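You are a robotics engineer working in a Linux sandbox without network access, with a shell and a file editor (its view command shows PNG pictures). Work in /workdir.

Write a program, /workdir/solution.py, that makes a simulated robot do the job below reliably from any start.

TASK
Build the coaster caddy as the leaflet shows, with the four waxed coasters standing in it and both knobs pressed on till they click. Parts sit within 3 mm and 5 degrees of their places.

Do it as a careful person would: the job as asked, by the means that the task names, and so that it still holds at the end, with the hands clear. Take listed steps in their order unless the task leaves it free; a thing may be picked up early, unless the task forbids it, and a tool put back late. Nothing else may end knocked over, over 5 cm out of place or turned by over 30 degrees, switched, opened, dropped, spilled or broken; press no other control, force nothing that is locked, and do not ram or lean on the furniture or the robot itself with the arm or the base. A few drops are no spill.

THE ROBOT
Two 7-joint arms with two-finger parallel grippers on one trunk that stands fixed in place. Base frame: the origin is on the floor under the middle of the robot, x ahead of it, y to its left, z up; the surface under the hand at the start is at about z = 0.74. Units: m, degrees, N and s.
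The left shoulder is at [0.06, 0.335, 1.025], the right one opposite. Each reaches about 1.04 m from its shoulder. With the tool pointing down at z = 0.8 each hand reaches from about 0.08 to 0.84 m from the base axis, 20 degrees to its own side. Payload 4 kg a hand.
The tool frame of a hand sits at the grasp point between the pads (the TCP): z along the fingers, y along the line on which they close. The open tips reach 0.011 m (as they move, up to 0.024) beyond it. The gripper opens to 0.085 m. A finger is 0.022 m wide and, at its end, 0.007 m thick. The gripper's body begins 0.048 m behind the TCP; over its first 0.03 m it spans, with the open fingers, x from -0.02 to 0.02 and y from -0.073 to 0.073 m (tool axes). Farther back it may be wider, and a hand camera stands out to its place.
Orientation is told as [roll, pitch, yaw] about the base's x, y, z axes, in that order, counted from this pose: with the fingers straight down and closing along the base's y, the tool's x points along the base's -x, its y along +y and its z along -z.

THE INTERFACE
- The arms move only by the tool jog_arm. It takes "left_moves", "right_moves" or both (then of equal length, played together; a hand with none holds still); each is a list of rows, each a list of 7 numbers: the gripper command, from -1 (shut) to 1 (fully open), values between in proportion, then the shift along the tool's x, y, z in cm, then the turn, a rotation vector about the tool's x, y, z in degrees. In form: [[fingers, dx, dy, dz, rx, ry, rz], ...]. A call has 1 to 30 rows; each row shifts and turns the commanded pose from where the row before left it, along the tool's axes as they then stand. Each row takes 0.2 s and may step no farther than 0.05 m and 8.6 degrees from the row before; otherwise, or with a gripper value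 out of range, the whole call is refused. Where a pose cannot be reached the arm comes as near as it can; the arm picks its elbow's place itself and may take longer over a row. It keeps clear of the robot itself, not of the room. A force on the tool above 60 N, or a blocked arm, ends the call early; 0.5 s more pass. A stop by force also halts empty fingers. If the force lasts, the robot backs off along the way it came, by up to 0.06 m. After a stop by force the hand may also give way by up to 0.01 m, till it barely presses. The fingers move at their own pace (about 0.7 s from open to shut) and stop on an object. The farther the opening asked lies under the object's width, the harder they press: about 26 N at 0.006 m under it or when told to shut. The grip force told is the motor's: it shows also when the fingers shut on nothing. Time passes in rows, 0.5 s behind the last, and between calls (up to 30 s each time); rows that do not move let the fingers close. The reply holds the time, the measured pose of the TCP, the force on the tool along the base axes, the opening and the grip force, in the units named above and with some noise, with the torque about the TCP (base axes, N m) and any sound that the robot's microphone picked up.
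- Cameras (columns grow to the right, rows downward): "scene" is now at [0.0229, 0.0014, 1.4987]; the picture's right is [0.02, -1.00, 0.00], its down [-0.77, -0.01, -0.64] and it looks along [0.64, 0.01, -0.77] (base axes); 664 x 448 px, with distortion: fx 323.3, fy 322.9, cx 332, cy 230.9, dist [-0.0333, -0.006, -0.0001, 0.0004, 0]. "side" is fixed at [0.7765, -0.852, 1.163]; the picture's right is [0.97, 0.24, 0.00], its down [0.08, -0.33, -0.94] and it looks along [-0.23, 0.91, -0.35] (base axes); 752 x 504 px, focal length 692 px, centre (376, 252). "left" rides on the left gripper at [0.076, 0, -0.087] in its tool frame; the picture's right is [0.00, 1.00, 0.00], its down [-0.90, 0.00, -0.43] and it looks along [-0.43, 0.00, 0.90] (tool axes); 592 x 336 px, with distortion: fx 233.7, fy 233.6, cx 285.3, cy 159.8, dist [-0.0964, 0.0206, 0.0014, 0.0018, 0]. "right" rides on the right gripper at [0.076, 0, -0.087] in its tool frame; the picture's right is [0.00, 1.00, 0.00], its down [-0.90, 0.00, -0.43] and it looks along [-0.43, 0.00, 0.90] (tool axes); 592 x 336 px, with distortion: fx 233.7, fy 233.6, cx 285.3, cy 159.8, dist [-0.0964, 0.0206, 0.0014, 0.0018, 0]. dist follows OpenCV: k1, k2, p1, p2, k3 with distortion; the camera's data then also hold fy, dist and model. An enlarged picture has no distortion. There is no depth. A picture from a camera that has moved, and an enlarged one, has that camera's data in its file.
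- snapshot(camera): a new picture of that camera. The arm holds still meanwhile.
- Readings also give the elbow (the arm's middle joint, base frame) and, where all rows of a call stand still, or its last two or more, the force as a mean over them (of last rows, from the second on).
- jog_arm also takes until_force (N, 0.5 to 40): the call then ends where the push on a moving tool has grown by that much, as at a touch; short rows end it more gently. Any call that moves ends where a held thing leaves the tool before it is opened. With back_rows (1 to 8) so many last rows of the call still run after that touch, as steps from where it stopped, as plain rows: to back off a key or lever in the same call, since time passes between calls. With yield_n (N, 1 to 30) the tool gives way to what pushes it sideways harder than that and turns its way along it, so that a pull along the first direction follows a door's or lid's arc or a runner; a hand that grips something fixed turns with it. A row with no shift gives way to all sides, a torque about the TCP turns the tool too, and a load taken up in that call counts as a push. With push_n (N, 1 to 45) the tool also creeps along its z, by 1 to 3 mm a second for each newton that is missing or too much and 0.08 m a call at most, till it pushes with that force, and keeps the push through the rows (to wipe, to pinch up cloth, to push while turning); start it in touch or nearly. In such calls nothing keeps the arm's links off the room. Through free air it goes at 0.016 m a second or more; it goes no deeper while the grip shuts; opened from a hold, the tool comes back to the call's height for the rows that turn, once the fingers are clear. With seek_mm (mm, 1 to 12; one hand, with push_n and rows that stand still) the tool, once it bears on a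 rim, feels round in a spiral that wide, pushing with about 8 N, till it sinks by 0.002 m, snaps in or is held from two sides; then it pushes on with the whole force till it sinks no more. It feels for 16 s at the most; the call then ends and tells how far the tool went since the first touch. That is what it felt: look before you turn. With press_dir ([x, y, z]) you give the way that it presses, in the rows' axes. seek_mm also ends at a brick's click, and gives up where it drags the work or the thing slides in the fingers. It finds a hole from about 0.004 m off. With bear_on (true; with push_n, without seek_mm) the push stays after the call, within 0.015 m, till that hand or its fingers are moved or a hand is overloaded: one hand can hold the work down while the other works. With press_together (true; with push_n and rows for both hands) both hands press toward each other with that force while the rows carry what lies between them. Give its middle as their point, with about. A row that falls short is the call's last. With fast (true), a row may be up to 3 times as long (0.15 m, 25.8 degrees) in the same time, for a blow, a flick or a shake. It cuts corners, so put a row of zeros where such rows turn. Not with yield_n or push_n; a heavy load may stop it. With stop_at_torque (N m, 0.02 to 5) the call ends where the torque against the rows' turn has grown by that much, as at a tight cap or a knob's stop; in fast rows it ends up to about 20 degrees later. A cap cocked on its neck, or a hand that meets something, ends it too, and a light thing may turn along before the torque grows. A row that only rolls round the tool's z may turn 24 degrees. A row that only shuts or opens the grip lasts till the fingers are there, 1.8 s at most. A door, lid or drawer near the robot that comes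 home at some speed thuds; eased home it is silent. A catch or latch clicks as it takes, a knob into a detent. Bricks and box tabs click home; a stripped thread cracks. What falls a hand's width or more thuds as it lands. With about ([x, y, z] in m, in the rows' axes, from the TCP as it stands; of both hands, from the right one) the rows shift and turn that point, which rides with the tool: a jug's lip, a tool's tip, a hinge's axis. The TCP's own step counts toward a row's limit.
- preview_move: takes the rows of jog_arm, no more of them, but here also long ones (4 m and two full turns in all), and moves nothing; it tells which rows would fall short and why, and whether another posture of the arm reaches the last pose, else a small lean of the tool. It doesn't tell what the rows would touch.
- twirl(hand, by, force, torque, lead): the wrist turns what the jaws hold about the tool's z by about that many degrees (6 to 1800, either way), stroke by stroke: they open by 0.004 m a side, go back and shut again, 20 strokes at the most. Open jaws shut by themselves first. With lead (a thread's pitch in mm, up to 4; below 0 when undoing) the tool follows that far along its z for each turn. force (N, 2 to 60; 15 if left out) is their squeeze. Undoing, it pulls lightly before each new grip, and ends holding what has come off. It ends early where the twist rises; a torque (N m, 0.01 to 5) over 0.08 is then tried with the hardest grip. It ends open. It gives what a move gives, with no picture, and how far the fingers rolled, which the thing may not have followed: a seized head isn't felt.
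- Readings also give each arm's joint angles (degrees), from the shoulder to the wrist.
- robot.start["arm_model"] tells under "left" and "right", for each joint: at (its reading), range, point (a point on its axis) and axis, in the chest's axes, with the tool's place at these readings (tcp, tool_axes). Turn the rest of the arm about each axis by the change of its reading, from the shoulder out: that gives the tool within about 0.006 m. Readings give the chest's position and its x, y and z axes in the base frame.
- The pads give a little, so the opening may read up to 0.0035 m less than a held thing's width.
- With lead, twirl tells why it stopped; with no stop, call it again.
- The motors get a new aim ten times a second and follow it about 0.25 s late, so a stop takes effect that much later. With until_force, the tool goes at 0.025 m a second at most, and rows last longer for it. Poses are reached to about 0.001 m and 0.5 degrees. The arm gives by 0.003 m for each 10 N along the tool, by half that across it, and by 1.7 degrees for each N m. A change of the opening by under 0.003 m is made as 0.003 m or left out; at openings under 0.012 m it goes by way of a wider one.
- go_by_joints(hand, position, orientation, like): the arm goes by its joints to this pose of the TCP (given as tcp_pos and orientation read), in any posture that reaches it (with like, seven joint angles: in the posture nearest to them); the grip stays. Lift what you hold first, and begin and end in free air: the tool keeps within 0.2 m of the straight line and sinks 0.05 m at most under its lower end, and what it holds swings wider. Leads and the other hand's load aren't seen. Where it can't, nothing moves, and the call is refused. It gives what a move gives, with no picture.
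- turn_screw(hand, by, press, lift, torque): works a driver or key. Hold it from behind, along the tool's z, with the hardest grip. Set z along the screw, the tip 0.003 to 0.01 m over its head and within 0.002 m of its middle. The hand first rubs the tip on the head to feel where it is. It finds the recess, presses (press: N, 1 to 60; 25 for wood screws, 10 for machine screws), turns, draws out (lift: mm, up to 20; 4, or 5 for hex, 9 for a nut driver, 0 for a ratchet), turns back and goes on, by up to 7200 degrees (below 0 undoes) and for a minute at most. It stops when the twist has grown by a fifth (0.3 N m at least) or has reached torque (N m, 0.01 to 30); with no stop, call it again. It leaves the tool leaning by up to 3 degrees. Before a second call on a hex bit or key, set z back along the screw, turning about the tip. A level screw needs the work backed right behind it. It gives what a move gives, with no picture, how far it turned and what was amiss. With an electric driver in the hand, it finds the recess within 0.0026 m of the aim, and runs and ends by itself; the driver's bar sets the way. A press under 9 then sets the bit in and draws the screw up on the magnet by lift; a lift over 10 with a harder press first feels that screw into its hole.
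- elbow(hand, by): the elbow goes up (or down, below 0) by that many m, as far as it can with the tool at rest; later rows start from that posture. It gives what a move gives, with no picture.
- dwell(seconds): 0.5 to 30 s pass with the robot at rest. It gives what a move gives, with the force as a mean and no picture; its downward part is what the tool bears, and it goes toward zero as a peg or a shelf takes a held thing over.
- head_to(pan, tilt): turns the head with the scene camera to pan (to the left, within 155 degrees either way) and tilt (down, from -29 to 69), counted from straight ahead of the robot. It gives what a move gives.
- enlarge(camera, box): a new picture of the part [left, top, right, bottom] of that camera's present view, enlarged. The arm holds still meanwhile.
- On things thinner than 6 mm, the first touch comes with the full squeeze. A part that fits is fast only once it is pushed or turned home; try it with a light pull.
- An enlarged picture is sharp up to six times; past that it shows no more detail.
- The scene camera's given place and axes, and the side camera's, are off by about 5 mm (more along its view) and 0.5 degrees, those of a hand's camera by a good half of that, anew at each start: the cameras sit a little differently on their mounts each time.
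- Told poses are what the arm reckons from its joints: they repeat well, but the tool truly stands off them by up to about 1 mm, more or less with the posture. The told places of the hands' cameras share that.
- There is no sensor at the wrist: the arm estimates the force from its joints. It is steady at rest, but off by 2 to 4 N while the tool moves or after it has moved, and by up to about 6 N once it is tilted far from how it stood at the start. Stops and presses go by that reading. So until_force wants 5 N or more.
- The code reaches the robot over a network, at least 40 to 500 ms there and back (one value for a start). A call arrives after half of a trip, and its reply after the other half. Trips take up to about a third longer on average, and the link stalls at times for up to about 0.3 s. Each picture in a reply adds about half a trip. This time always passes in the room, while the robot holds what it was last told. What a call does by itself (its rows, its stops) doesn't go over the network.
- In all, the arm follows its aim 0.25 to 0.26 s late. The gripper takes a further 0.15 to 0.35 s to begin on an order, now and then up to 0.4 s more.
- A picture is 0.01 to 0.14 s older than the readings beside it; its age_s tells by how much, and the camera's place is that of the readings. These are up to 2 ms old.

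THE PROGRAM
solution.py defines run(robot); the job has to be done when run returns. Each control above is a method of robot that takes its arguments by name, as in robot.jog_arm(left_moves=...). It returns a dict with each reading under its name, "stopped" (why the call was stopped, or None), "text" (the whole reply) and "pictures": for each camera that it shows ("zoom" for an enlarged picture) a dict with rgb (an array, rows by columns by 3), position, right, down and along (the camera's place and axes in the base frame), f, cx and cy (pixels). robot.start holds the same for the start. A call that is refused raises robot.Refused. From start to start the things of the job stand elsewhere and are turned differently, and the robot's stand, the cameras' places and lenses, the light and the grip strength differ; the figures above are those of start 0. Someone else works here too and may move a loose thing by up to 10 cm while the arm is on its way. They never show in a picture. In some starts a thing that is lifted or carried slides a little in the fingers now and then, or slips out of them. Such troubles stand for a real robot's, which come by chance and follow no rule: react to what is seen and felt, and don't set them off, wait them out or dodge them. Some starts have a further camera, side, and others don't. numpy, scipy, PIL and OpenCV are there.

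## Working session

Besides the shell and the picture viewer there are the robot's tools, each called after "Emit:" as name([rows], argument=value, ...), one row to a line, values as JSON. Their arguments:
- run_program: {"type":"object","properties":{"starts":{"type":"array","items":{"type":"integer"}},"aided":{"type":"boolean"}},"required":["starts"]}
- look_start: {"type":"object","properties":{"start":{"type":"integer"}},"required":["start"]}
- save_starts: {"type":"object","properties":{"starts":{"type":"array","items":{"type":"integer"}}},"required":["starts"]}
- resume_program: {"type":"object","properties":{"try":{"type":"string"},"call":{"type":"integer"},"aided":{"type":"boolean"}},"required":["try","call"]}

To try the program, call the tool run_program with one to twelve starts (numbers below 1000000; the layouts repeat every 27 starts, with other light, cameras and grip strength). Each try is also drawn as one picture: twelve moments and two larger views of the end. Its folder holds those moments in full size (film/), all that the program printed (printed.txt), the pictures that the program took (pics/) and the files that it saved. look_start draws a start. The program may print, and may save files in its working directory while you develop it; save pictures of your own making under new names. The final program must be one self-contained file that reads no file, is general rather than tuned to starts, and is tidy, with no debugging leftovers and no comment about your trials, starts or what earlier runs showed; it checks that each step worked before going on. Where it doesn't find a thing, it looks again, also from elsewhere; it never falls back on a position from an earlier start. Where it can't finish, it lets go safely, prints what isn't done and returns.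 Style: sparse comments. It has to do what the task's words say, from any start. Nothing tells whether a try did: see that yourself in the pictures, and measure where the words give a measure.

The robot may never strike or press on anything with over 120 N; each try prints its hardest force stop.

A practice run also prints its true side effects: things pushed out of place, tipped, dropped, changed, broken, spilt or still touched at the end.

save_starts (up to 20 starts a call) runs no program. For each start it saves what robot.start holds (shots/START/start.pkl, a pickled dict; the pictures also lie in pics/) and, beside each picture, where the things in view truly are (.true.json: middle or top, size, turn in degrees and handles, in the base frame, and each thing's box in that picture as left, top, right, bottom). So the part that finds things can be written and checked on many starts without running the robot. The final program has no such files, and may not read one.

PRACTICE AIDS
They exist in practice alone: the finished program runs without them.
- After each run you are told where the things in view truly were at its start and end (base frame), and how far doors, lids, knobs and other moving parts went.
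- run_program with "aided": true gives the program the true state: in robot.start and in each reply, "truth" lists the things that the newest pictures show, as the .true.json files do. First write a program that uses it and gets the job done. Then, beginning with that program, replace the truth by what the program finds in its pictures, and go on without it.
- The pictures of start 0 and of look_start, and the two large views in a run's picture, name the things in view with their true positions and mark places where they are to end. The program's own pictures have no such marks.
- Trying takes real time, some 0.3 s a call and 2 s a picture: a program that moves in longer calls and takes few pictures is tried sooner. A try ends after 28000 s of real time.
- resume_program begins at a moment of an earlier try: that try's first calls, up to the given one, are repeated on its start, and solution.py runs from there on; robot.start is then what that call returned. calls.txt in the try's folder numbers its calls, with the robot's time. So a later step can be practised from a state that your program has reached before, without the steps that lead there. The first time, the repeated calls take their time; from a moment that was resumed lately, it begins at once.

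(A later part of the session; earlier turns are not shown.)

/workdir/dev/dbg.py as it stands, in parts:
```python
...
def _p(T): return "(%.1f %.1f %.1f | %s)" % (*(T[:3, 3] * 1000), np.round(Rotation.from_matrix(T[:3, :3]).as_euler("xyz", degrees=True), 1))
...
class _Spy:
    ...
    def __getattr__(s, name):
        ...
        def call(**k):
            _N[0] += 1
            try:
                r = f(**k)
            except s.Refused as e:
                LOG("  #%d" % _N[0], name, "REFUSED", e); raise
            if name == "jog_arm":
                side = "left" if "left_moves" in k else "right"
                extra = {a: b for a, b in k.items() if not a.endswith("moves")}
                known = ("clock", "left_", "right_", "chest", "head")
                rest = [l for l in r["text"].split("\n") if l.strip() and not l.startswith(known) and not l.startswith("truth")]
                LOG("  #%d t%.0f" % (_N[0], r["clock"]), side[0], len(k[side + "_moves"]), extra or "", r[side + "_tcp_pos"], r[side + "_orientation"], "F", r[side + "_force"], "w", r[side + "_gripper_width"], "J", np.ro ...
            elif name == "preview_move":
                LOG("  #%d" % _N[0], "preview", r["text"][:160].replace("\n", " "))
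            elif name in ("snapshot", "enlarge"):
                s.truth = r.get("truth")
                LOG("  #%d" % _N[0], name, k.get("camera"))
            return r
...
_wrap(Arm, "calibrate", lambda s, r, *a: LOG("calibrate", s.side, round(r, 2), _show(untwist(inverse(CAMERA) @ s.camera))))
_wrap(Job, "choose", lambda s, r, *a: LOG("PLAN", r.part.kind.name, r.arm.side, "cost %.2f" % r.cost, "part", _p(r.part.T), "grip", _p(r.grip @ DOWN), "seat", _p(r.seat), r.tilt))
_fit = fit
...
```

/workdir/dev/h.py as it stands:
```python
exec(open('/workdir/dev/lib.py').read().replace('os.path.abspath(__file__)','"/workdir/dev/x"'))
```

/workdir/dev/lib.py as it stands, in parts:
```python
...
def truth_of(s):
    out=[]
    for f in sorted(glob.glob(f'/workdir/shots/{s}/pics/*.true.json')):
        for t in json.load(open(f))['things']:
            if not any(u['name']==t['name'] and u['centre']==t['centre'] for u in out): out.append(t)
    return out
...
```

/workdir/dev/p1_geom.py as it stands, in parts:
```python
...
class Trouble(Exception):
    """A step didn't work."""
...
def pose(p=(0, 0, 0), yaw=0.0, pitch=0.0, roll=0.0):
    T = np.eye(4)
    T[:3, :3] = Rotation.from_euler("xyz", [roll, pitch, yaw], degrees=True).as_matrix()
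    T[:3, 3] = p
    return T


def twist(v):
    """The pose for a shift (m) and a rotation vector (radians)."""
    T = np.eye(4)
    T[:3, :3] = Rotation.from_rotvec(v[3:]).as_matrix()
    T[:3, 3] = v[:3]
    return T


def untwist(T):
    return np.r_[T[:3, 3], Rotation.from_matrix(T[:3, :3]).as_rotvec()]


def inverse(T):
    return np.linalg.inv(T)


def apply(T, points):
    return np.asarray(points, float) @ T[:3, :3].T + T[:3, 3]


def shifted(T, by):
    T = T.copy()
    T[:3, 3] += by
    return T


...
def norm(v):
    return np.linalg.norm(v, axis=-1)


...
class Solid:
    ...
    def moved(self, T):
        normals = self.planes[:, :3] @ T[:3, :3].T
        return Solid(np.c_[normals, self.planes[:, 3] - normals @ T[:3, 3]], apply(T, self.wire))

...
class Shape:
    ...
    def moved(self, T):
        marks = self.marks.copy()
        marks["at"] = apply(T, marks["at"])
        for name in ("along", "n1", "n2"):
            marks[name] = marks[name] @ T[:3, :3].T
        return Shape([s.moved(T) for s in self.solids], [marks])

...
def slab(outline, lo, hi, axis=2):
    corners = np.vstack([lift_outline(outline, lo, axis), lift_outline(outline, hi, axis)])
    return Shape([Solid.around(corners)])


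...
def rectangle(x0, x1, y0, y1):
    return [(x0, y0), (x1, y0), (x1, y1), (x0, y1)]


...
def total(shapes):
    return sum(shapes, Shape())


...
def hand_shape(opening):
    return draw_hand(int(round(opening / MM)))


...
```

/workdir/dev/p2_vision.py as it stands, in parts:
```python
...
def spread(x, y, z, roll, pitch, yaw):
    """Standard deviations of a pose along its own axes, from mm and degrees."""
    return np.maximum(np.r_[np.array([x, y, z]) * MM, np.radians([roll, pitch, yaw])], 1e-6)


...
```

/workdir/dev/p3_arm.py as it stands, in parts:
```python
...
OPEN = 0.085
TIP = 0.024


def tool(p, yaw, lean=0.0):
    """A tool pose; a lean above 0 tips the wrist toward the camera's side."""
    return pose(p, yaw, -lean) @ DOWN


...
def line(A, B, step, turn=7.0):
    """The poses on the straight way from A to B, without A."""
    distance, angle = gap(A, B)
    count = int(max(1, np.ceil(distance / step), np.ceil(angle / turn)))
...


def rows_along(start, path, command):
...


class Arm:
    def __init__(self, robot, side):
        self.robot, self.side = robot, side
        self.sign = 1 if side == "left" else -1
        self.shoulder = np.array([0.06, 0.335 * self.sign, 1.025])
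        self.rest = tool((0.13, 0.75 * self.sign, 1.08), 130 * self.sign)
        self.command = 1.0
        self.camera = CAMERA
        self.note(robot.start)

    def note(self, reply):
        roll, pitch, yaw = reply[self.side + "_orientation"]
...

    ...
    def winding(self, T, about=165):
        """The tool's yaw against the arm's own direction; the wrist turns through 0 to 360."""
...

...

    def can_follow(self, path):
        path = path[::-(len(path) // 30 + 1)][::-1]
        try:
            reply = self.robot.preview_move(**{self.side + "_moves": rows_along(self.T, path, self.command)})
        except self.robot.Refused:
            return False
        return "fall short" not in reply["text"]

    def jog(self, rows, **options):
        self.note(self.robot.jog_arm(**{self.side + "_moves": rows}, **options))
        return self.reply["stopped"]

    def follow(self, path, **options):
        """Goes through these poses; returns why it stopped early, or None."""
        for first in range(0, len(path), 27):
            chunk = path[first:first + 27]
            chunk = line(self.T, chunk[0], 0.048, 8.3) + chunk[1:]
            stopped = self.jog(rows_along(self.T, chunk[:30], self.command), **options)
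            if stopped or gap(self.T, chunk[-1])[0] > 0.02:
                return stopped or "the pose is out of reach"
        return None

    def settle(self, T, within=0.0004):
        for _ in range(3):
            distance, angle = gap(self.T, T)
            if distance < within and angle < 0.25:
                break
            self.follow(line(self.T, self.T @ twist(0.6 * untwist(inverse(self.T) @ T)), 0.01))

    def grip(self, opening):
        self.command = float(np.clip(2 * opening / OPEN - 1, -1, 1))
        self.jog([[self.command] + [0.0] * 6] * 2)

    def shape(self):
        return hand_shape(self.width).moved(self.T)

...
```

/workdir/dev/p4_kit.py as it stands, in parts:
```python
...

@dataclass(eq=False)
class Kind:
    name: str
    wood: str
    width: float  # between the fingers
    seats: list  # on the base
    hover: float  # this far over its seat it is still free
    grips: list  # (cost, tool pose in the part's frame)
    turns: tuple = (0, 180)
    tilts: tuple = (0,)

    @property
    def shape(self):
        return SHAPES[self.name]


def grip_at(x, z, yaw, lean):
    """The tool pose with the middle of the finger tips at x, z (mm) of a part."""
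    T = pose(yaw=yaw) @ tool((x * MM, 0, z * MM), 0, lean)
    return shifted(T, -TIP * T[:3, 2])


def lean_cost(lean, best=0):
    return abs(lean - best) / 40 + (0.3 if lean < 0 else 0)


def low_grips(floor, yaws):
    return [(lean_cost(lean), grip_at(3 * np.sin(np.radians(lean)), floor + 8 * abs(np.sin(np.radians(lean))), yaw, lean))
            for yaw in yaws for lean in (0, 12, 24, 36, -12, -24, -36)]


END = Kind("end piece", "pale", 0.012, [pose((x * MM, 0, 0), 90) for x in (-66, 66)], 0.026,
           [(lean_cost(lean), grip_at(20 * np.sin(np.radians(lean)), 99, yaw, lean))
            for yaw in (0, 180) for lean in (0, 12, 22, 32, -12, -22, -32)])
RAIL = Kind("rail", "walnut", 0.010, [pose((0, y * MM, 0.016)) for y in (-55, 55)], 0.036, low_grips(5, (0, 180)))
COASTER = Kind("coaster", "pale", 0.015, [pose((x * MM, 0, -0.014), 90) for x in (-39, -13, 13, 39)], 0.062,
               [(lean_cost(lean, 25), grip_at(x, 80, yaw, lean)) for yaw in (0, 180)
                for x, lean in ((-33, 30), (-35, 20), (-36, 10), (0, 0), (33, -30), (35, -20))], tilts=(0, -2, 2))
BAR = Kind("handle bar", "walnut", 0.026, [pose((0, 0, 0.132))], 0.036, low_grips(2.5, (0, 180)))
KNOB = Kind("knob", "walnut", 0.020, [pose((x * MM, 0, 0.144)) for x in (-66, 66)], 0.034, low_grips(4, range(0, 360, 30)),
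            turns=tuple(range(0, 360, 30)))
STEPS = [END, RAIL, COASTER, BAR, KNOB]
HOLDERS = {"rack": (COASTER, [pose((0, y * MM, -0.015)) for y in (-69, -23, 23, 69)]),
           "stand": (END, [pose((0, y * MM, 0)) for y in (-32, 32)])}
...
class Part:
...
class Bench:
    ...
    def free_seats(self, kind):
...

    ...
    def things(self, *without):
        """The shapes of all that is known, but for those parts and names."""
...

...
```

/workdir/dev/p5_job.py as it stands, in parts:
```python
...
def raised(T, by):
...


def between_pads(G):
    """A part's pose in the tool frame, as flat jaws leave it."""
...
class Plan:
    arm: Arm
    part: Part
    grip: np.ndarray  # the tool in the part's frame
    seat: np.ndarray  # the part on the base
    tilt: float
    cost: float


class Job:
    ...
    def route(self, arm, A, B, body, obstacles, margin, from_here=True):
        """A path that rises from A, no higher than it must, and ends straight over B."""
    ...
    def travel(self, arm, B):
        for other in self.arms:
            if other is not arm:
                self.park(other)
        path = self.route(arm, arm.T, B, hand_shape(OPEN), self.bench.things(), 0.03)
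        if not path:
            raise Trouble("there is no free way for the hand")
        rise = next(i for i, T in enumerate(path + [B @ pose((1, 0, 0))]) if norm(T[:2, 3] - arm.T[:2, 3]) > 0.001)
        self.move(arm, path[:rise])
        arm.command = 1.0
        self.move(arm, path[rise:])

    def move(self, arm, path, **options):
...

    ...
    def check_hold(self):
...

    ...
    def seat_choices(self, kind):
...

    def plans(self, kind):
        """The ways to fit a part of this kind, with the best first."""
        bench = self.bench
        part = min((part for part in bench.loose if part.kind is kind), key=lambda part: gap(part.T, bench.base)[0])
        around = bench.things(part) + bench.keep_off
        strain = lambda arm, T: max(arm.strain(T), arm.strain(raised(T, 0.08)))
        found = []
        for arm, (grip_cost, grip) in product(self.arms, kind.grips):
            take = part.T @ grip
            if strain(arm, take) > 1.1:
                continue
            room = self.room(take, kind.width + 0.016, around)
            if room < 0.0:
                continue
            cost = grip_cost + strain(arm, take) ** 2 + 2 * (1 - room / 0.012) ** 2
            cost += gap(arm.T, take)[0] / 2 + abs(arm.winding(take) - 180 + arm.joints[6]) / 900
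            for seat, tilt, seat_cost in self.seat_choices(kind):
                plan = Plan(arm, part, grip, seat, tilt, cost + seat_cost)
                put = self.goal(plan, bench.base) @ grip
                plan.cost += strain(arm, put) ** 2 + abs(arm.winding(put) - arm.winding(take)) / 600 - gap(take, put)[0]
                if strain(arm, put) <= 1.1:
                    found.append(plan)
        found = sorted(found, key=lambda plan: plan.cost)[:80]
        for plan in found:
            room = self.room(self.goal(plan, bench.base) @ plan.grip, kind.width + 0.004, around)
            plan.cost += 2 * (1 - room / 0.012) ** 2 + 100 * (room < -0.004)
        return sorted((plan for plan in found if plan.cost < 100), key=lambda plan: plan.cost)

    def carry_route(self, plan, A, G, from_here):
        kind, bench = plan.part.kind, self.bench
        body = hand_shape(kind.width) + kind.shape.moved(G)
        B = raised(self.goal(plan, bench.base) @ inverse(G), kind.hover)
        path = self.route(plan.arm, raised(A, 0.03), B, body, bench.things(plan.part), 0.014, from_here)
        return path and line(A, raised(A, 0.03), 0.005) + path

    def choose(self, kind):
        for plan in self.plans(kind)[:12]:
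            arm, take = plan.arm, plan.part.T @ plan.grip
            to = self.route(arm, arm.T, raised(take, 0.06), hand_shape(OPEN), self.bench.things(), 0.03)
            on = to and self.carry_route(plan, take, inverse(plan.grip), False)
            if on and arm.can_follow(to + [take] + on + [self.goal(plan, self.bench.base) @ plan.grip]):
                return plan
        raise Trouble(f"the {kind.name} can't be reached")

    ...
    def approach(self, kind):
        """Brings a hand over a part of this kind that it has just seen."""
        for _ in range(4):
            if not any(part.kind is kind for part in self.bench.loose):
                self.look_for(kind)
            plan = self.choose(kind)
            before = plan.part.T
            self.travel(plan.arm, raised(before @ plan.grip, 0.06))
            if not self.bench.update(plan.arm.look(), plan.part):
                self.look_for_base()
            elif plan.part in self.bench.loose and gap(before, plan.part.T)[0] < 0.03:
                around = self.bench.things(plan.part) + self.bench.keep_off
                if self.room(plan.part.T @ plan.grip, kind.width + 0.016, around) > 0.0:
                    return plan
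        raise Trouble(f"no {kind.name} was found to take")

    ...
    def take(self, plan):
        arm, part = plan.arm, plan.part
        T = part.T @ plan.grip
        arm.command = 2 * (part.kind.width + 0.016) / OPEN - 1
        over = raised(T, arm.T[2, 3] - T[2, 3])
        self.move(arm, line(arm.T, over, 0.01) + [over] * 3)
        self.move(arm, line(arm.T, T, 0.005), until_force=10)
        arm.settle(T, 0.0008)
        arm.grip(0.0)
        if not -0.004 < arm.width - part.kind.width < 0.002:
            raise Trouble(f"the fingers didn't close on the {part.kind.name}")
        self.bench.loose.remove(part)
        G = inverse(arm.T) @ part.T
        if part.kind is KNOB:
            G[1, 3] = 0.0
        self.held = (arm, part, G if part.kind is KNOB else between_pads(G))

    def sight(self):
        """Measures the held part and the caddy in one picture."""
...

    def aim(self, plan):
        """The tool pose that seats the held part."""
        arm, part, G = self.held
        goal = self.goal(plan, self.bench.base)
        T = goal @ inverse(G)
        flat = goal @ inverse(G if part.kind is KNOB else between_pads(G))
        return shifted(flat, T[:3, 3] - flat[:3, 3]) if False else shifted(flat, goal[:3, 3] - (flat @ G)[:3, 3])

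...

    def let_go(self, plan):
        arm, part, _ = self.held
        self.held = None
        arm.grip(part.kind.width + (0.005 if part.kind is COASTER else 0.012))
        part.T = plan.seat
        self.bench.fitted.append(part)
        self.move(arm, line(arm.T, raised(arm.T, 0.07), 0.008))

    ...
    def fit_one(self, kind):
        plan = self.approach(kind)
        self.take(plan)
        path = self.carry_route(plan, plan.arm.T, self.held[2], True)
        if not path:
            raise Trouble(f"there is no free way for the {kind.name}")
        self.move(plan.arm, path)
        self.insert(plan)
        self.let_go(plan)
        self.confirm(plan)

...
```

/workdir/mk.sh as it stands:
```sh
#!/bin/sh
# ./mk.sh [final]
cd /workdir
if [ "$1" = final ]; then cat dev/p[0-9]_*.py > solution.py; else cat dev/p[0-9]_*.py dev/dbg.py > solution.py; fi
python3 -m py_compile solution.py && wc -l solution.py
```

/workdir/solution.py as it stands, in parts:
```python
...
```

```bash
cd /workdir
python3 - <<'E'
import re
p='dev/p3_arm.py'; s=open(p).read()
a=s.index('    def can_follow'); b=s.index('    def shape(self)')
s=s[:a]+'''    def can_follow(self, path):
        path = path[::-(len(path) // 30 + 1)][::-1]
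        try:
            reply = self.robot.preview_move(**{self.side + "_moves": rows_along(self.aim, path, self.command)})
        except self.robot.Refused:
            return False
        return "fall short" not in reply["text"]

    def jog(self, path, **options):
        """One call. Its rows count from the commanded pose, which is followed here as aim."""
        self.note(self.robot.jog_arm(**{self.side + "_moves": rows_along(self.aim, path, self.command)}, **options))
        lag = untwist(inverse(self.T) @ path[-1])
        if self.reply["stopped"] or "push_n" in options or norm(lag[:3]) > 0.004:
            self.aim = self.T
        elif "until_force" in options or gap(self.aim, path[-1])[0] < 0.001:
            self.aim = path[-1]
        else:
            self.aim = self.T @ twist(np.clip(0.7 * lag, -SLACK, SLACK))
        return self.reply["stopped"]

    def follow(self, path, **options):
        """Goes through these poses; returns why it stopped early, or None."""
        for first in range(0, len(path), 27):
            chunk = path[first:first + 27]
            chunk = (line(self.aim, chunk[0], 0.048, 8.3) + chunk[1:])[:30]
            stopped = self.jog(chunk, **options)
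            if stopped or gap(self.T, chunk[-1])[0] > 0.02:
                return stopped or "the pose is out of reach"
        return None

    def grip(self, opening):
        self.command = float(np.clip(2 * opening / OPEN - 1, -1, 1))
        self.jog([self.aim] * 2)

'''+s[b:]
s=s.replace("TIP = 0.024\n","TIP = 0.024\nSLACK = spread(0.7, 0.7, 0.7, 0.3, 0.3, 0.3)  # between the commanded and the reached pose\n")
s=s.replace("        self.note(robot.start)\n","        self.note(robot.start)\n        self.aim = self.T\n")
open(p,'w').write(s)

p='dev/p4_kit.py'; s=open(p).read()
a=s.index('@dataclass(eq=False)\nclass Kind'); b=s.index('STEPS =')
s=s[:a]+'''@dataclass(eq=False)
class Grip:
    cost: float
    T: np.ndarray  # the tool in the frame of the held part
    rock: np.ndarray  # how the part tips as the fingers close


@dataclass(eq=False)
class Kind:
    name: str
    wood: str
    width: float  # between the fingers
    seats: list  # on the base
    hover: float  # this far over its seat it is still free
    grips: list
    turns: tuple = (0, 180)
    tilts: tuple = (0,)

    @property
    def shape(self):
        return SHAPES[self.name]


def grip_at(x, z, yaw, lean, roll=0, best=0, cost=0.0):
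    """The grip with the middle of the finger tips at x, z (mm) of a part."""
    T = pose(yaw=yaw) @ tool((x * MM, 0, z * MM), 0, lean)
    rock = pose((0, 0, 0.011), roll=roll) @ pose((0, 0, -0.011))
    return Grip(cost + abs(lean - best) / 40 + 0.3 * (lean < 0) + abs(roll) / 10, shifted(T, -TIP * T[:3, 2]), rock)


def sine(angle):
    return np.sin(np.radians(angle))


def low_grips(floor, yaws, shifts=(0,), rolls=(0,)):
    return [grip_at(x + 3 * sine(lean), floor + 8 * abs(sine(lean)) + 12 * abs(sine(roll)), yaw, lean, roll, cost=abs(x) / 60)
            for yaw, x, roll, lean in product(yaws, shifts, rolls, (0, 12, 24, 36, -12, -24, -36))]


END = Kind("end piece", "pale", 0.012, [pose((x * MM, 0, 0), 90) for x in (-66, 66)], 0.026,
           [grip_at(20 * sine(lean), 99, yaw, lean) for yaw in (0, 180) for lean in (0, 12, 22, 32, -12, -22, -32)])
RAIL = Kind("rail", "walnut", 0.010, [pose((0, y * MM, 0.016)) for y in (-55, 55)], 0.036,
            low_grips(5, (0, 180), (0, -25, 25), (0, -9, 9, -18, 18)))
COASTER = Kind("coaster", "pale", 0.015, [pose((x * MM, 0, -0.014), 90) for x in (-39, -13, 13, 39)], 0.062,
               [grip_at(x, 80, yaw, lean, best=25) for yaw in (0, 180)
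                for x, lean in ((-33, 30), (-35, 20), (-36, 10), (0, 0), (33, -30), (35, -20))], tilts=(0, -2, 2))
BAR = Kind("handle bar", "walnut", 0.026, [pose((0, 0, 0.132))], 0.036, low_grips(2.5, (0, 180), (0, -25, 25)))
KNOB = Kind("knob", "walnut", 0.020, [pose((x * MM, 0, 0.144)) for x in (-66, 66)], 0.034, low_grips(4, range(0, 360, 30)),
            turns=tuple(range(0, 360, 30)))
'''+s[b:]
open(p,'w').write(s)

p='dev/p5_job.py'; s=open(p).read()
s=s.replace('''    grip: np.ndarray  # the tool in the part's frame
    seat: np.ndarray  # the part on the base
    tilt: float
    cost: float
''','''    grip: Grip
    seat: np.ndarray  # the part on the base
    tilt: float
    cost: float

    def take(self):
        return self.part.T @ self.grip.rock @ self.grip.T
''')
s=s.replace('''        path = self.route(arm, arm.T, B, hand_shape(OPEN), self.bench.things(), 0.03)
        if not path:
            raise Trouble("there is no free way for the hand")
        rise = next(i for i, T in enumerate(path + [B @ pose((1, 0, 0))]) if norm(T[:2, 3] - arm.T[:2, 3]) > 0.001)
''','''        path = self.route(arm, arm.aim, B, hand_shape(OPEN), self.bench.things(), 0.03)
        if not path:
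            raise Trouble("there is no free way for the hand")
        rise = sum(norm(T[:2, 3] - arm.aim[:2, 3]) < 1e-6 for T in path)
''')
a=s.index('    def plans(self, kind)'); b=s.index('    def carry_route')
s=s[:a]+'''    def plans(self, part):
        """The ways to fit this part."""
        bench, kind = self.bench, part.kind
        around = bench.things(part) + bench.keep_off
        strain = lambda arm, T: max(arm.strain(T), arm.strain(raised(T, 0.08)))
        found = []
        for arm, grip in product(self.arms, kind.grips):
            take = part.T @ grip.rock @ grip.T
            cost = grip.cost + strain(arm, take) ** 2
            cost += gap(arm.T, take)[0] / 2 + abs(arm.winding(take) - 180 + arm.joints[6]) / 900
            for seat, tilt, seat_cost in self.seat_choices(kind) if strain(arm, take) <= 1.1 else []:
                plan = Plan(arm, part, grip, seat, tilt, cost + seat_cost)
                put = self.goal(plan, bench.base) @ grip.T
                plan.cost += strain(arm, put) ** 2 + abs(arm.winding(put) - arm.winding(take)) / 600
                if strain(arm, put) <= 1.1:
                    found.append(plan)
        rooms, best = {}, []
        for plan in sorted(found, key=lambda plan: plan.cost):
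            if len(best) >= 6 and plan.cost > sorted(p.cost for p in best)[5]:
                break
            if plan.grip not in rooms:
                rooms[plan.grip] = self.room(plan.take(), kind.width + 0.016, around)
            if rooms[plan.grip] > 0.001:
                room = self.room(self.goal(plan, bench.base) @ plan.grip.T, kind.width + 0.004, around)
                plan.cost += 3 * (1 - rooms[plan.grip] / 0.012) ** 2 + 3 * (1 - room / 0.012) ** 2
                best += [plan] if room > -0.004 else []
        return best

'''+s[b:]
s=s.replace('''        for plan in self.plans(kind)[:12]:
            arm, take = plan.arm, plan.part.T @ plan.grip
''','''        parts = [part for part in self.bench.loose if part.kind is kind]
        if kind.wood == "pale":  # from the open end of their holder
            parts = [min(parts, key=lambda part: gap(part.T, self.bench.base)[0])]
        for plan in sorted((plan for part in parts for plan in self.plans(part)), key=lambda plan: plan.cost)[:12]:
            arm, take = plan.arm, plan.take()
''')
s=s.replace("inverse(plan.grip), False)","inverse(plan.grip.T), False)").replace("self.bench.base) @ plan.grip])","self.bench.base) @ plan.grip.T])")
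s=s.replace("raised(before @ plan.grip, 0.06)","raised(plan.take(), 0.06)").replace("self.room(plan.part.T @ plan.grip,","self.room(plan.take(),")
s=s.replace('''        T = part.T @ plan.grip
        arm.command''','''        T = plan.take()
        arm.command''')
s=s.replace('''        self.move(arm, line(arm.T, over, 0.01) + [over] * 3)
        self.move(arm, line(arm.T, T, 0.005), until_force=10)
        arm.settle(T, 0.0008)
''','''        self.move(arm, line(arm.aim, over, 0.01) + [over] * 3)
        self.move(arm, line(over, T, 0.005), until_force=10)
''')
s=s.replace("G = inverse(arm.T) @ part.T\n","G = inverse(arm.T) @ part.T @ plan.grip.rock\n")
a=s.index('    def aim(self, plan)'); b=s.index('    def let_go')
s=s[:a]+'''    def seating(self, plan):
        """The tool pose that seats the held part."""
        arm, part, G = self.held
        goal = self.goal(plan, self.bench.base)
        T = goal @ inverse(G if part.kind is KNOB else between_pads(G))
        return shifted(T, goal[:3, 3] - (T @ G)[:3, 3])

    def insert(self, plan):
        arm, kind = plan.arm, plan.part.kind
        for _ in range(4):
            self.sight()
            hover = raised(self.seating(plan), kind.hover)
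            distance, angle = gap(arm.T, hover)
            if distance < 0.006 and angle < 2:
                break
            over = raised(hover, max(0.0, arm.T[2, 3] - hover[2, 3]))
            self.move(arm, line(arm.aim, over, 0.01, 3) + [over])
            self.move(arm, line(over, hover, 0.005), until_force=8)
        T = self.seating(plan)
        near = raised(T, kind.hover - 0.006)
        self.move(arm, line(arm.aim, near, 0.002, 0.5) + [near])
        miss = (self.goal(plan, self.bench.base) - arm.T @ self.held[2])[:3, 3] * [1, 1, 0]
        near, T = shifted(arm.aim, miss), shifted(arm.aim, miss + UP * (T[2, 3] - near[2, 3]))
        arm.follow([near] + line(near, raised(T, -0.002), 0.002), until_force=7)
        self.check_hold()
        short = arm.T[2, 3] - T[2, 3]
        LOG("short", short * 1000, "miss", miss * 1000)
        if kind is KNOB:
            arm.jog([arm.aim] * 15, push_n=30, press_dir=(-UP @ arm.T[:3, :3]).tolist())
            short = arm.T[2, 3] - T[2, 3]
            LOG("short", short * 1000)
        if short > 0.003:
            raise Trouble(f"the {kind.name} didn't go home")

'''+s[b:]
s=s.replace("line(arm.T, raised(arm.T, 0.07), 0.008)","line(arm.aim, raised(arm.aim, 0.07), 0.008)")
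s=s.replace("self.carry_route(plan, plan.arm.T,","self.carry_route(plan, plan.arm.aim,")
open(p,'w').write(s)

p='dev/dbg.py'; s=open(p).read()
s=s.replace('known = ("clock", "left_", "right_", "chest", "head")','known = ("clock", "left_", "right_", "chest", "head", "left joints", "right joints")')
s=s.replace('" ".join(rest)[:400])','"STOP" if r["stopped"] else "", " ".join(rest)[:400])')
s=s.replace('_p(r.grip @ DOWN)','_p(r.grip.T @ DOWN), "rock %.0f" % gap(r.grip.rock, np.eye(4))[1]')
open(p,'w').write(s)
E
cat > dev/plan_test.py <<'E'
exec(open('/workdir/dev/h.py').read())
LOG=lambda *a: None
class Rb:
    Refused=KeyError
    def preview_move(s,**k): return {'text':''}
def world(n):
    tr=truth_of(n); r=Rb(); r.start=pickle.load(open(f'/workdir/shots/{n}/start.pkl','rb'))
    job=Job(r); b=job.bench
    g=lambda nm:[t for t in tr if t['name']==nm]
    base=g('caddy base'); co=g('waxed coaster'); en=g('caddy end piece')
    if not base or len(co)<4 or len(en)<2: return None
    c=np.mean([t['centre'] for t in co],0); e=np.mean([t['centre'] for t in en],0)
    yaw=np.degrees(np.arctan2(*(e-c)[1::-1]))
    b.base=pose((*base[0]['centre'][:2],.76),base[0]['yaw']+90)
    for name,p in (('rack',c),('stand',e)):
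        b.fixed[name]=pose((*p[:2],.76),yaw+90); k,sl=HOLDERS[name]; b.loose+=[Part(k,b.fixed[name]@S) for S in sl]
    row=pose((*e[:2],TABLE),yaw)
    lf=g('coaster caddy leaflet')
    u=apply(inverse(row),lf[0]['centre']) if lf else (-.225,.2)
    b.fixed['leaflet']=row@pose((u[0],u[1]-0.0965,0))
    zones = [(165, 500, -220, 50, 16), (160, 500, 50, 200, 130), (190, 500, 160, 200, 420), (-600, 500, 320, 360, 600)]
    b.keep_off = total(slab(rectangle(*zone[:4]), 0, zone[4]) for zone in zones).moved(row)
    for nm,k in (('caddy rail',RAIL),('caddy handle bar',BAR),('caddy knob',KNOB)):
        b.loose+=[Part(k,pose((*t['centre'][:2],TABLE),0 if k is KNOB else t['yaw'])) for t in g(nm)]
    for a in job.arms: a.T=a.aim=a.rest; a.joints=[0]*6+[180-a.winding(a.rest)]
    return job
if __name__=='__main__':
  for n in map(int,sys.argv[1:]):
    job=world(n)
    if not job: print(n,'no truth'); continue
    b=job.bench; out=[]; t=time.time()
    for kind in STEPS:
        while b.free_seats(kind):
            if not any(p.kind is kind for p in b.loose): out.append(kind.name[0]+'?'); break
            try: plan=job.choose(kind)
            except Trouble as e: out.append('**'+kind.name+'**'); b.fitted+=[Part(kind,S) for S in b.free_seats(kind)]; b.loose=[p for p in b.loose if p.kind is not kind]; break
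            take=plan.take(); ar=b.things(plan.part)+b.keep_off; put=job.goal(plan,b.base)@plan.grip.T
            rk=gap(plan.grip.rock,np.eye(4))[1]
            out.append('%s%s%.1f[%d%s %d/%d]'%(kind.name[0].upper(),plan.arm.side[0],plan.cost,round(-np.degrees(np.arcsin(plan.grip.T[2,0]))),'r%d'%round(rk) if rk>1 else '',job.room(take,kind.width+.016,ar)*1000,job.room(put,kind.width+.004,ar)*1000))
            b.loose.remove(plan.part); plan.part.T=plan.seat; b.fitted.append(plan.part)
    print(n,' '.join(out),'%.0fs'%(time.time()-t),flush=True)
E
python3 - <<'E'
import json,glob
for t in json.load(open('/workdir/shots/3/pics/000_scene.true.json'))['things']: print(t)
E
```

```text
{'name': 'caddy base', 'centre': [0.526, -0.04, 0.75], 'size': [0.172, 0.136, 0.02], 'yaw': -169.0, 'tilt': 0, 'foot_top_z': [0.74, 0.76], 'box': [323, 200, 379, 257]}
{'name': 'waxed coaster', 'centre': [0.535, 0.299, 0.792], 'size': [0.095, 0.095, 0.015], 'yaw': 0.0, 'tilt': 90, 'foot_top_z': [0.745, 0.84], 'box': [222, 191, 241, 235]}
{'name': 'waxed coaster', 'centre': [0.535, 0.253, 0.792], 'size': [0.095, 0.095, 0.015], 'yaw': 0.0, 'tilt': 90, 'foot_top_z': [0.745, 0.84], 'box': [240, 191, 256, 235]}
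{'name': 'waxed coaster', 'centre': [0.535, 0.207, 0.792], 'size': [0.095, 0.095, 0.015], 'yaw': 0.0, 'tilt': 90, 'foot_top_z': [0.745, 0.84], 'box': [256, 191, 271, 235]}
{'name': 'waxed coaster', 'centre': [0.535, 0.161, 0.792], 'size': [0.095, 0.095, 0.015], 'yaw': 0.0, 'tilt': 90, 'foot_top_z': [0.745, 0.84], 'box': [273, 192, 286, 235]}
{'name': 'caddy end piece', 'centre': [0.535, -0.173, 0.83], 'size': [0.012, 0.134, 0.168], 'yaw': -90.0, 'tilt': 0, 'foot_top_z': [0.746, 0.914], 'box': [391, 187, 406, 243]}
{'name': 'caddy rail', 'centre': [0.379, 0.212, 0.751], 'size': [0.168, 0.01, 0.022], 'yaw': -82.0, 'tilt': 0, 'foot_top_z': [0.74, 0.762], 'box': [225, 263, 289, 276]}
{'name': 'caddy end piece', 'centre': [0.535, -0.237, 0.83], 'size': [0.012, 0.134, 0.168], 'yaw': -90.0, 'tilt': 0, 'foot_top_z': [0.746, 0.914], 'box': [412, 188, 432, 243]}
{'name': 'caddy rail', 'centre': [0.436, 0.165, 0.751], 'size': [0.168, 0.01, 0.022], 'yaw': -76.0, 'tilt': 0, 'foot_top_z': [0.74, 0.762], 'box': [246, 243, 307, 260]}
{'name': 'caddy handle bar', 'centre': [0.388, -0.1, 0.746], 'size': [0.164, 0.026, 0.012], 'yaw': 91.0, 'tilt': 0, 'foot_top_z': [0.74, 0.752], 'box': [342, 264, 403, 275]}
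{'name': 'caddy knob', 'centre': [0.43, -0.276, 0.751], 'size': [0.02, 0.02, 0.022], 'yaw': 85.0, 'tilt': 0, 'foot_top_z': [0.74, 0.762], 'box': [430, 252, 438, 261]}
{'name': 'caddy knob', 'centre': [0.359, 0.073, 0.751], 'size': [0.02, 0.02, 0.022], 'yaw': 94.0, 'tilt': 0, 'foot_top_z': [0.74, 0.762], 'box': [304, 273, 312, 282]}
{'name': 'coaster caddy leaflet', 'centre': [0.744, -0.008, 0.873], 'size': [0.42, 0.193, 0.265], 'yaw': -90.0, 'tilt': 0, 'foot_top_z': [0.74, 1.005], 'box': [266, 94, 408, 197]}
{'name': 'red hose plug', 'centre': [0.495, -0.378, 0.747], 'size': [0.015, 0.015, 0.048], 'yaw': -90.0, 'tilt': 90, 'foot_top_z': [0.74, 0.755], 'box': [462, 231, 469, 245]}
{'name': 'red hose plug', 'centre': [0.495, -0.432, 0.747], 'size': [0.015, 0.015, 0.048], 'yaw': -90.0, 'tilt': 90, 'foot_top_z': [0.74, 0.755], 'box': [480, 231, 487, 245]}
{'name': 'red trainer hose', 'centre': [0.403, -0.443, 0.744], 'corners': [[0.341, -0.475, 0.743], [0.362, -0.503, 0.743], [0.472, -0.432, 0.747], [0.472, -0.378, 0.747]], 'top_z': 0.747, 'box': [465, 244, 522, 290]}
```

```bash
cd /workdir; sed -i "s/base\[0\]\['yaw'\]+90/base[0]['yaw']/" dev/plan_test.py; export OMP_NUM_THREADS=1 OPENBLAS_NUM_THREADS=1; (python3 dev/plan_test.py $(seq 0 2 26) > tmp/pa.txt 2>&1 &) ; timeout 560 python3 dev/plan_test.py $(seq 1 2 26) > tmp/pb.txt 2>&1; sleep 10; sort -n tmp/pa.txt tmp/pb.txt
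```

```text
0 Er1.7[-32 11/12] Er1.9[-32 12/12] Rr0.6[0 12/12] Rl1.3[-12 12/12] Cl2.3[20 9/3] Cl4.3[30 9/0] Cl4.6[30 9/0] Cr5.2[30 12/0] Hl1.7[-24 12/12] Kl2.0[0 12/4] Kr2.8[24 12/3] 12s
1 Er0.4[0 10/12] Er0.4[0 12/12] Rr0.7[0 12/12] Rl1.8[0r9 10/12] Cl2.3[20 9/3] Cl4.2[20 9/0] Cl4.2[20 10/0] Cl4.3[20 12/0] Hl0.6[0 12/12] Kr1.6[0 12/4] Kr3.4[24 6/2] 19s
2 Er1.7[-32 11/12] Er1.9[-32 12/12] Rr0.5[0 12/12] Rl1.1[0 12/12] Cl2.3[20 9/3] Cl4.2[20 9/0] Cl4.2[30 9/0] Cl4.3[30 12/0] Hl1.4[-12 12/12] Kr4.1[-36 12/2] **knob** 7s
3 Er0.6[0 10/12] Er0.6[0 12/12] Rl0.5[0 11/12] Rl2.0[0r9 9/12] Cr2.5[20 10/3] Cr4.4[20 9/0] Cl4.6[20 10/0] Cl4.5[20 12/0] Hl1.1[12 10/12] Kr1.6[0 12/4] Kr1.8[0 12/4] 28s
4 Er0.4[0 10/12] Er0.4[0 12/12] Rl0.5[0 12/12] Rr1.6[0r9 12/12] Cl2.3[20 9/3] Cl4.2[20 9/0] Cl4.2[20 10/0] Cl4.1[20 12/0] Hr0.5[0 12/12] Kr1.6[0 12/4] Kl1.7[0 12/4] 25s
5 Er0.5[0 10/12] Er0.5[0 12/12] Rl0.5[0 12/12] Rr0.6[0 12/12] Cl2.3[20 10/3] Cl4.2[20 9/0] Cl4.2[20 9/0] Cl4.2[20 12/0] Hr0.6[0 11/12] Kr1.6[0 12/4] Kl1.9[0 12/4] 16s
6 Er0.6[0 10/12] Er0.6[0 12/12] Rl0.6[0 12/12] Rr1.4[12 7/12] Cl2.4[20 10/3] Cl4.3[20 9/0] Cl4.4[20 10/0] Cl4.3[20 12/0] Hr0.4[0 12/12] Kr1.7[0 12/4] Kr2.5[12 8/3] 21s
7 Er0.4[0 10/12] Er0.5[0 12/12] Rl0.5[0 12/12] Rl0.9[12 9/12] Cl2.3[20 9/3] Cl4.2[20 9/0] Cl4.2[20 10/0] Cl4.1[20 12/0] Hl0.6[0 12/12] Kr1.6[0 12/4] Kr2.3[12 11/3] 20s
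8 Er0.5[0 10/12] Er0.4[0 12/12] Rl0.5[0 12/12] Rl1.0[0 11/12] Cl2.3[20 10/3] Cl4.2[20 9/0] Cl4.2[20 9/0] Cl4.4[20 12/0] Hr1.2[24 12/12] Kr2.1[12 11/3] Kr2.2[12 12/3] 20s
9 Er0.6[0 10/12] Er0.6[0 12/12] Rl0.5[0 12/12] Rr1.6[0r9 12/12] Cr2.4[20 9/3] Cr4.4[20 9/0] Cr4.4[20 10/0] Cr4.3[20 12/0] Hr1.0[0 12/12] Kr1.6[0 12/4] Kr1.7[0 12/4] 14s
10 Er0.4[0 10/12] Er0.4[0 12/12] Rl0.4[0 12/12] Rl0.6[0 12/12] Cl2.3[20 10/3] Cl4.2[20 9/0] Cl4.2[20 10/0] Cl4.2[20 12/0] Hl0.6[0 10/12] Kr1.6[0 12/4] Kr1.7[0 12/4] 24s
11 Er0.5[0 10/12] Er0.6[0 12/12] Rl0.4[0 12/12] Rl1.3[0r9 12/12] Cl2.3[20 10/3] Cl4.2[20 9/0] Cl4.2[20 10/0] Cl4.1[20 12/0] Hr0.5[0 12/12] Kr1.6[0 12/4] Kl1.9[0 11/4] 18s
12 Er0.4[0 10/12] Er0.5[0 12/12] Rl0.6[0 12/12] Rl1.4[0r9 12/12] Cl2.3[20 9/3] Cl4.2[20 9/0] Cl4.3[20 10/0] Cl4.4[10 12/-1] Hl0.6[0 12/12] Kr1.5[0 12/4] Kl1.8[0 12/4] 24s
13 Er0.4[0 10/12] Er0.5[0 12/12] Rr0.6[0 12/12] Rl2.4[0r18 12/12] Cl2.3[20 9/3] Cl4.1[20 9/0] Cr4.3[20 10/0] Cr4.4[20 12/0] Hr0.5[0 12/12] Kl1.7[0 12/4] Kr2.3[12 12/3] 34s
14 Er0.5[0 10/12] Er0.9[12 12/12] Rr0.6[0 12/12] Rr2.6[0r18 12/12] Cl2.3[20 9/3] Cl4.2[20 9/0] Cl4.2[20 10/0] Cl4.1[20 12/0] Hr1.2[0 9/12] Kr1.6[0 12/4] Kr2.2[12 12/3] 18s
15 Er0.5[0 10/12] Er0.5[0 12/12] Rr0.6[0 12/12] Rl1.5[0r9 11/12] Cr2.4[20 9/3] Cr4.3[20 9/0] Cr4.3[20 9/0] Cr4.3[20 12/0] Hr1.4[36 12/12] Kr1.5[0 12/4] Kr2.2[12 12/3] 20s
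16 Er0.5[0 10/12] Er0.5[0 12/12] Rr0.6[0 9/12] Rr1.6[0r9 9/12] Cl2.3[20 10/3] Cl4.2[20 9/0] Cl4.2[20 9/0] Cl4.1[20 12/0] Hr2.5[36 6/12] Kr2.0[0 12/4] Kr2.3[12 12/3] 21s
17 Er1.5[-22 11/12] Er1.6[-22 12/12] Rl0.5[0 12/12] Rl0.7[0 10/12] Cl2.3[20 9/3] Cl4.1[20 10/0] Cl4.2[20 9/0] Cl4.1[20 12/0] Hl1.9[-24 12/12] Kr2.6[12 12/3] Kr3.7[36 10/2] 10s
18 Er0.4[0 10/12] Er0.5[0 12/12] Rr0.7[0 12/12] Rr1.1[0 12/12] Cl2.3[20 9/3] Cl4.2[20 9/0] Cl4.3[20 10/0] Cl4.4[10 12/-1] Hr0.5[0 12/12] Kr1.6[0 12/4] Kl2.1[0 12/4] 24s
19 Er1.9[22 11/12] **end piece** Rl0.7[0 12/12] Rr3.3[-12r18 11/12] Cl2.7[20 9/3] Cl4.6[20 9/0] Cl4.7[30 9/0] Cl4.6[30 12/0] Hr1.5[12 12/12] Kr2.0[0 12/4] Kr3.2[24 12/2] 12s
20 Er0.4[0 10/12] Er0.5[0 12/12] Rl0.5[0 12/12] Rl1.2[0 8/12] Cl2.3[20 9/3] Cl4.2[20 9/0] Cl4.2[20 10/0] Cl4.1[20 12/0] Hr0.8[0 8/12] Kr1.6[0 12/4] Kl2.2[0 12/4] 26s
21 Er0.5[0 10/12] Er0.5[0 12/12] Rr0.5[0 12/12] Rr1.0[0 7/12] Cr2.3[20 9/3] Cl4.2[20 9/0] Cl4.2[20 9/0] Cl4.1[20 12/0] Hr0.4[0 12/12] Kr1.6[0 12/4] Kr2.3[12 12/3] 19s
22 Er1.7[-32 11/12] Er1.9[-32 12/12] Rr0.6[0 12/12] Rl2.0[12 7/12] Cl2.5[30 9/3] Cl4.8[30 9/0] Cr5.2[30 9/0] Cr5.0[30 12/0] Hl1.6[-24 12/12] Kl2.5[12 12/3] Kr2.7[24 12/3] 13s
23 Er0.6[0 10/12] Er0.6[0 12/12] Rl0.6[0 12/12] Rl2.3[0r9 5/12] Cr2.5[20 9/3] Cr4.4[20 9/0] Cr4.4[20 10/0] Cl4.4[20 12/0] Hr0.8[0 9/12] Kr1.6[0 12/4] Kl1.8[0 12/4] 26s
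24 Er0.4[0 10/12] Er0.5[0 12/12] Rl0.6[0 12/12] Rr1.5[0r9 11/12] Cl2.3[20 9/3] Cl4.2[20 9/0] Cr4.3[20 10/0] Cr4.4[20 12/0] Hr0.5[0 12/12] Kl1.8[0 11/4] Kl2.2[0 12/4] 28s
25 Er0.4[0 10/12] Er0.5[0 12/12] Rl0.5[0 12/12] Rr2.5[0r18 12/12] Cl2.3[20 9/3] Cl4.2[20 9/0] Cl4.2[20 10/0] Cl4.1[20 12/0] Hr0.5[0 12/12] Kr1.6[0 12/4] Kr1.6[0 12/4] 25s
```

```bash
cd /workdir; ./mk.sh
```

```text
1297 solution.py
```

Emit:
run_program(starts=[3], aided=true)

```text
start 3: the program ran to its end; ended at 132 s after 68 calls; force stops 0; side effects: caddy rail0 is still touched; picture: runs/014_start3/film.png
truly, at the start (base frame, m): caddy base middle [0.526, -0.04, 0.75], turned -169.0 degrees; waxed coaster middle [0.535, 0.299, 0.792], turned 0.0 degrees; waxed coaster middle [0.535, 0.253, 0.792], turned 0.0 degrees; waxed coaster middle [0.535, 0.207, 0.792], turned 0.0 degrees; waxed coaster middle [0.535, 0.161, 0.792], turned 0.0 degrees; caddy end piece middle [0.535, -0.173, 0.83], turned -90.0 degrees; caddy rail middle [0.379, 0.212, 0.751], turned -82.0 degrees; caddy end piece middle [0.535, -0.237, 0.83], turned -90.0 degrees; caddy rail middle [0.436, 0.165, 0.751], turned -76.0 degrees; caddy handle bar middle [0.388, -0.1, 0.746], turned 91.0 degrees; caddy knob middle [0.43, -0.276, 0.751], turned 85.0 degrees; caddy knob middle [0.359, 0.073, 0.751], turned 94.0 degrees; coaster caddy leaflet middle [0.744, -0.008, 0.873], turned -90.0 degrees; red hose plug middle [0.495, -0.378, 0.747], turned -90.0 degrees; red hose plug middle [0.495, -0.432, 0.747], turned -90.0 degrees; red trainer hose middle [0.403, -0.443, 0.744]
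truly, at the end (base frame, m): caddy base middle [0.526, -0.04, 0.75], turned -169.0 degrees; waxed coaster middle [0.535, 0.299, 0.792], turned 0.0 degrees; waxed coaster middle [0.535, 0.253, 0.792], turned 0.0 degrees; waxed coaster middle [0.535, 0.207, 0.792], turned 0.0 degrees; waxed coaster middle [0.535, 0.161, 0.792], turned 0.0 degrees; caddy end piece middle [0.462, -0.053, 0.831], turned -169.0 degrees; caddy rail middle [0.537, -0.094, 0.795], turned -169.0 degrees; caddy end piece middle [0.591, -0.027, 0.831], turned 11.0 degrees; caddy rail middle [0.436, 0.165, 0.751], turned -76.0 degrees; caddy handle bar middle [0.388, -0.1, 0.746], turned 91.0 degrees; caddy knob middle [0.43, -0.276, 0.751], turned 85.0 degrees; caddy knob middle [0.359, 0.073, 0.751], turned 94.0 degrees; coaster caddy leaflet middle [0.744, -0.008, 0.873], turned -90.0 degrees; red hose plug middle [0.495, -0.378, 0.747], turned -90.0 degrees; red hose plug middle [0.495, -0.432, 0.747], turned -90.0 degrees; red trainer hose middle [0.403, -0.443, 0.744]
Not done: the rail didn't go home
```

```bash
cd /workdir; cat > dev/lg.sh <<'E'
#!/bin/sh
# compact view of a log: lg.sh RUN [from] [to]
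sed -e 's/ J \[[^]]*\]//' -e 's/ err \[[^]]*\]//' -e 's/  */ /g' -e 's/, /,/g' /workdir/runs/$1/log.txt | sed -n "${2:-1},${3:-\$}p" | cut -c1-${W:-260}
E
chmod +x dev/lg.sh; dev/lg.sh 014_start3 | grep -v "fit check_\|snapshot\|preview every" | tail -n +30
```

```text
 60 #34 t68 r 18 {'until_force': 10} [0.534,-0.2363,0.8831] [0.0,0.1,179.8] F [1.2,-1.4,0.6] w 0.0284 
 62 #35 t69 r 2 [0.534,-0.2364,0.8828] [0.0,0.1,179.8] F [0.9,-1.5,0.9] w 0.0119 
 65 #36 t75 r 24 [0.5892,-0.0263,0.9332] [-0.2,0.1,-78.8] F [2.5,-1.6,0.2] w 0.0119 
 67 fit sight sup 0.88 n 93 chg [ 0.63 0.55 0.08 0.08 -0.04 0.81] (589.0 -26.0 921.0 | [-89.8 0.6 101.1])
 68 #39 t77 r 2 [0.591,-0.0289,0.9334] [0.1,0.9,-78.9] F [2.5,-1.6,-1.1] w 0.0119 
 70 #40 t78 r 5 {'until_force': 8} [0.5913,-0.0294,0.9091] [0.1,0.9,-78.9] F [2.6,-2.3,1.8] w 0.0119 
 71 fit sight sup 0.85 n 93 chg [-0.11 0.17 -0.02 -0.08 0.01 -0.06] (591.2 -29.2 897.2 | [-90.2 -1. 101.1])
 73 #43 t81 r 4 [0.5912,-0.0282,0.9037] [0.1,0.9,-78.9] F [1.8,-2.6,1.4] w 0.0119 
 76 #44 t84 r 13 {'until_force': 7} [0.5911,-0.0289,0.8846] [0.1,0.7,-78.9] F [1.0,-1.4,4.7] w 0.0119 
 76 short 1.03331375657445 miss [-0.18 -0.71 -0. ]
 77 #45 t86 r 2 [0.5912,-0.0289,0.8826] [0.1,0.7,-78.9] F [2.0,-2.3,1.6] w 0.0241 
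 78 #46 t88 r 9 [0.5907,-0.0289,0.9527] [0.1,0.7,-78.9] F [2.8,-0.2,0.4] w 0.0241 
 79 #47 t89 r 2 [0.5908,-0.029,0.9526] [0.1,0.7,-78.9] F [2.8,-0.3,0.4] w 0.0499 
 81 fit confirm sup 0.87 n 104 chg [-0.2 -0.01 -0.26 0.08 -0.04 0.09] (591.3 -28.3 759.7 | [ 0.1 -0. 101.1])
 81 true caddy base [ -0.3 0.7 -10. ] yaw 180.0 tilt 0
 81 true caddy end piece [-65.6 0.2 71. ] yaw 180.0 tilt 0
 81 true caddy end piece [66. 1. 71.] yaw -0.0 tilt 0
 88 PLAN rail right cost 2.74 part (391.4 209.2 740.0 | [ 0. 0. 97.3]) grip (-25.0 0.0 29.0 | [ 0. 0. 180.]) rock 0 seat (0.0 -55.0 16.0 | [0. 0. 0.]) 0
 89 #51 t96 r 1 [0.5908,-0.0289,0.9526] [0.1,0.7,-78.9] F [2.8,-0.3,0.3] w 0.0499 
 91 #52 t99 r 9 [0.3947,0.1843,0.9045] [0.0,-0.4,-82.8] F [2.4,0.7,2.1] w 0.0853 
 93 #55 t102 r 5 [0.3835,0.1865,0.906] [0.0,0.2,-82.4] F [1.1,-0.8,1.2] w 0.0255 
 97 #56 t108 r 27 {'until_force': 10} [0.3828,0.1867,0.7722] [-0.1,0.1,-81.9] F [0.6,0.7,1.1] w 0.0255 
 98 #57 t109 r 1 {'until_force': 10} [0.3827,0.1863,0.7685] [0.0,0.1,-81.9] F [0.7,-0.2,2.3] w 0.0255 
 100 #58 t110 r 2 [0.3827,0.1863,0.7686] [0.0,0.1,-81.9] F [0.7,-0.5,2.2] w 0.0099 
 106 #59 t116 r 27 [0.4927,-0.0558,0.9732] [-0.2,0.1,-155.3] F [1.7,-0.7,1.7] w 0.0099 
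 108 #60 t117 r 2 [0.5123,-0.0993,0.9732] [-0.1,0.0,-168.8] F [-1.4,-1.1,0.5] w 0.0099 
 110 fit sight sup 0.97 n 62 chg [ 0.83 0.19 0.13 -0.01 -0.02 0.2 ] (513.1 -98.9 960.7 | [-90. 0.2 11.2])
 111 #63 t119 r 2 [0.5113,-0.099,0.972] [0.2,0.4,-168.8] F [-0.6,-2.1,-0.1] w 0.0099 
 116 #64 t126 r 27 {'until_force': 8} [0.5113,-0.0987,0.8399] [0.2,0.4,-168.8] F [1.6,-0.5,1.9] w 0.0099 
 119 fit sight sup 0.98 n 61 chg [ 0.57 0.22 -0.04 0. -0.02 -0.11] (512.2 -98.6 828.2 | [-90.2 -0.5 11.2])
 120 #67 t128 r 4 [0.5113,-0.0993,0.834] [0.2,0.4,-168.8] F [1.0,-0.7,0.8] w 0.0099 
 123 #68 t132 r 18 {'until_force': 7} [0.5116,-0.0986,0.8123] [0.1,0.0,-168.8] F [-0.1,-0.5,1.8] w 0.0099 STOP stopped in row 16 (right hand): the force on the tool changed by as much as was asked; the commanded pose now lies on the row's line,as far along as 
 123 short 7.603239546516205 miss [-0.78 -0.1 -0. ]
 123 TROUBLE the rail didn't go home
 123 end
```

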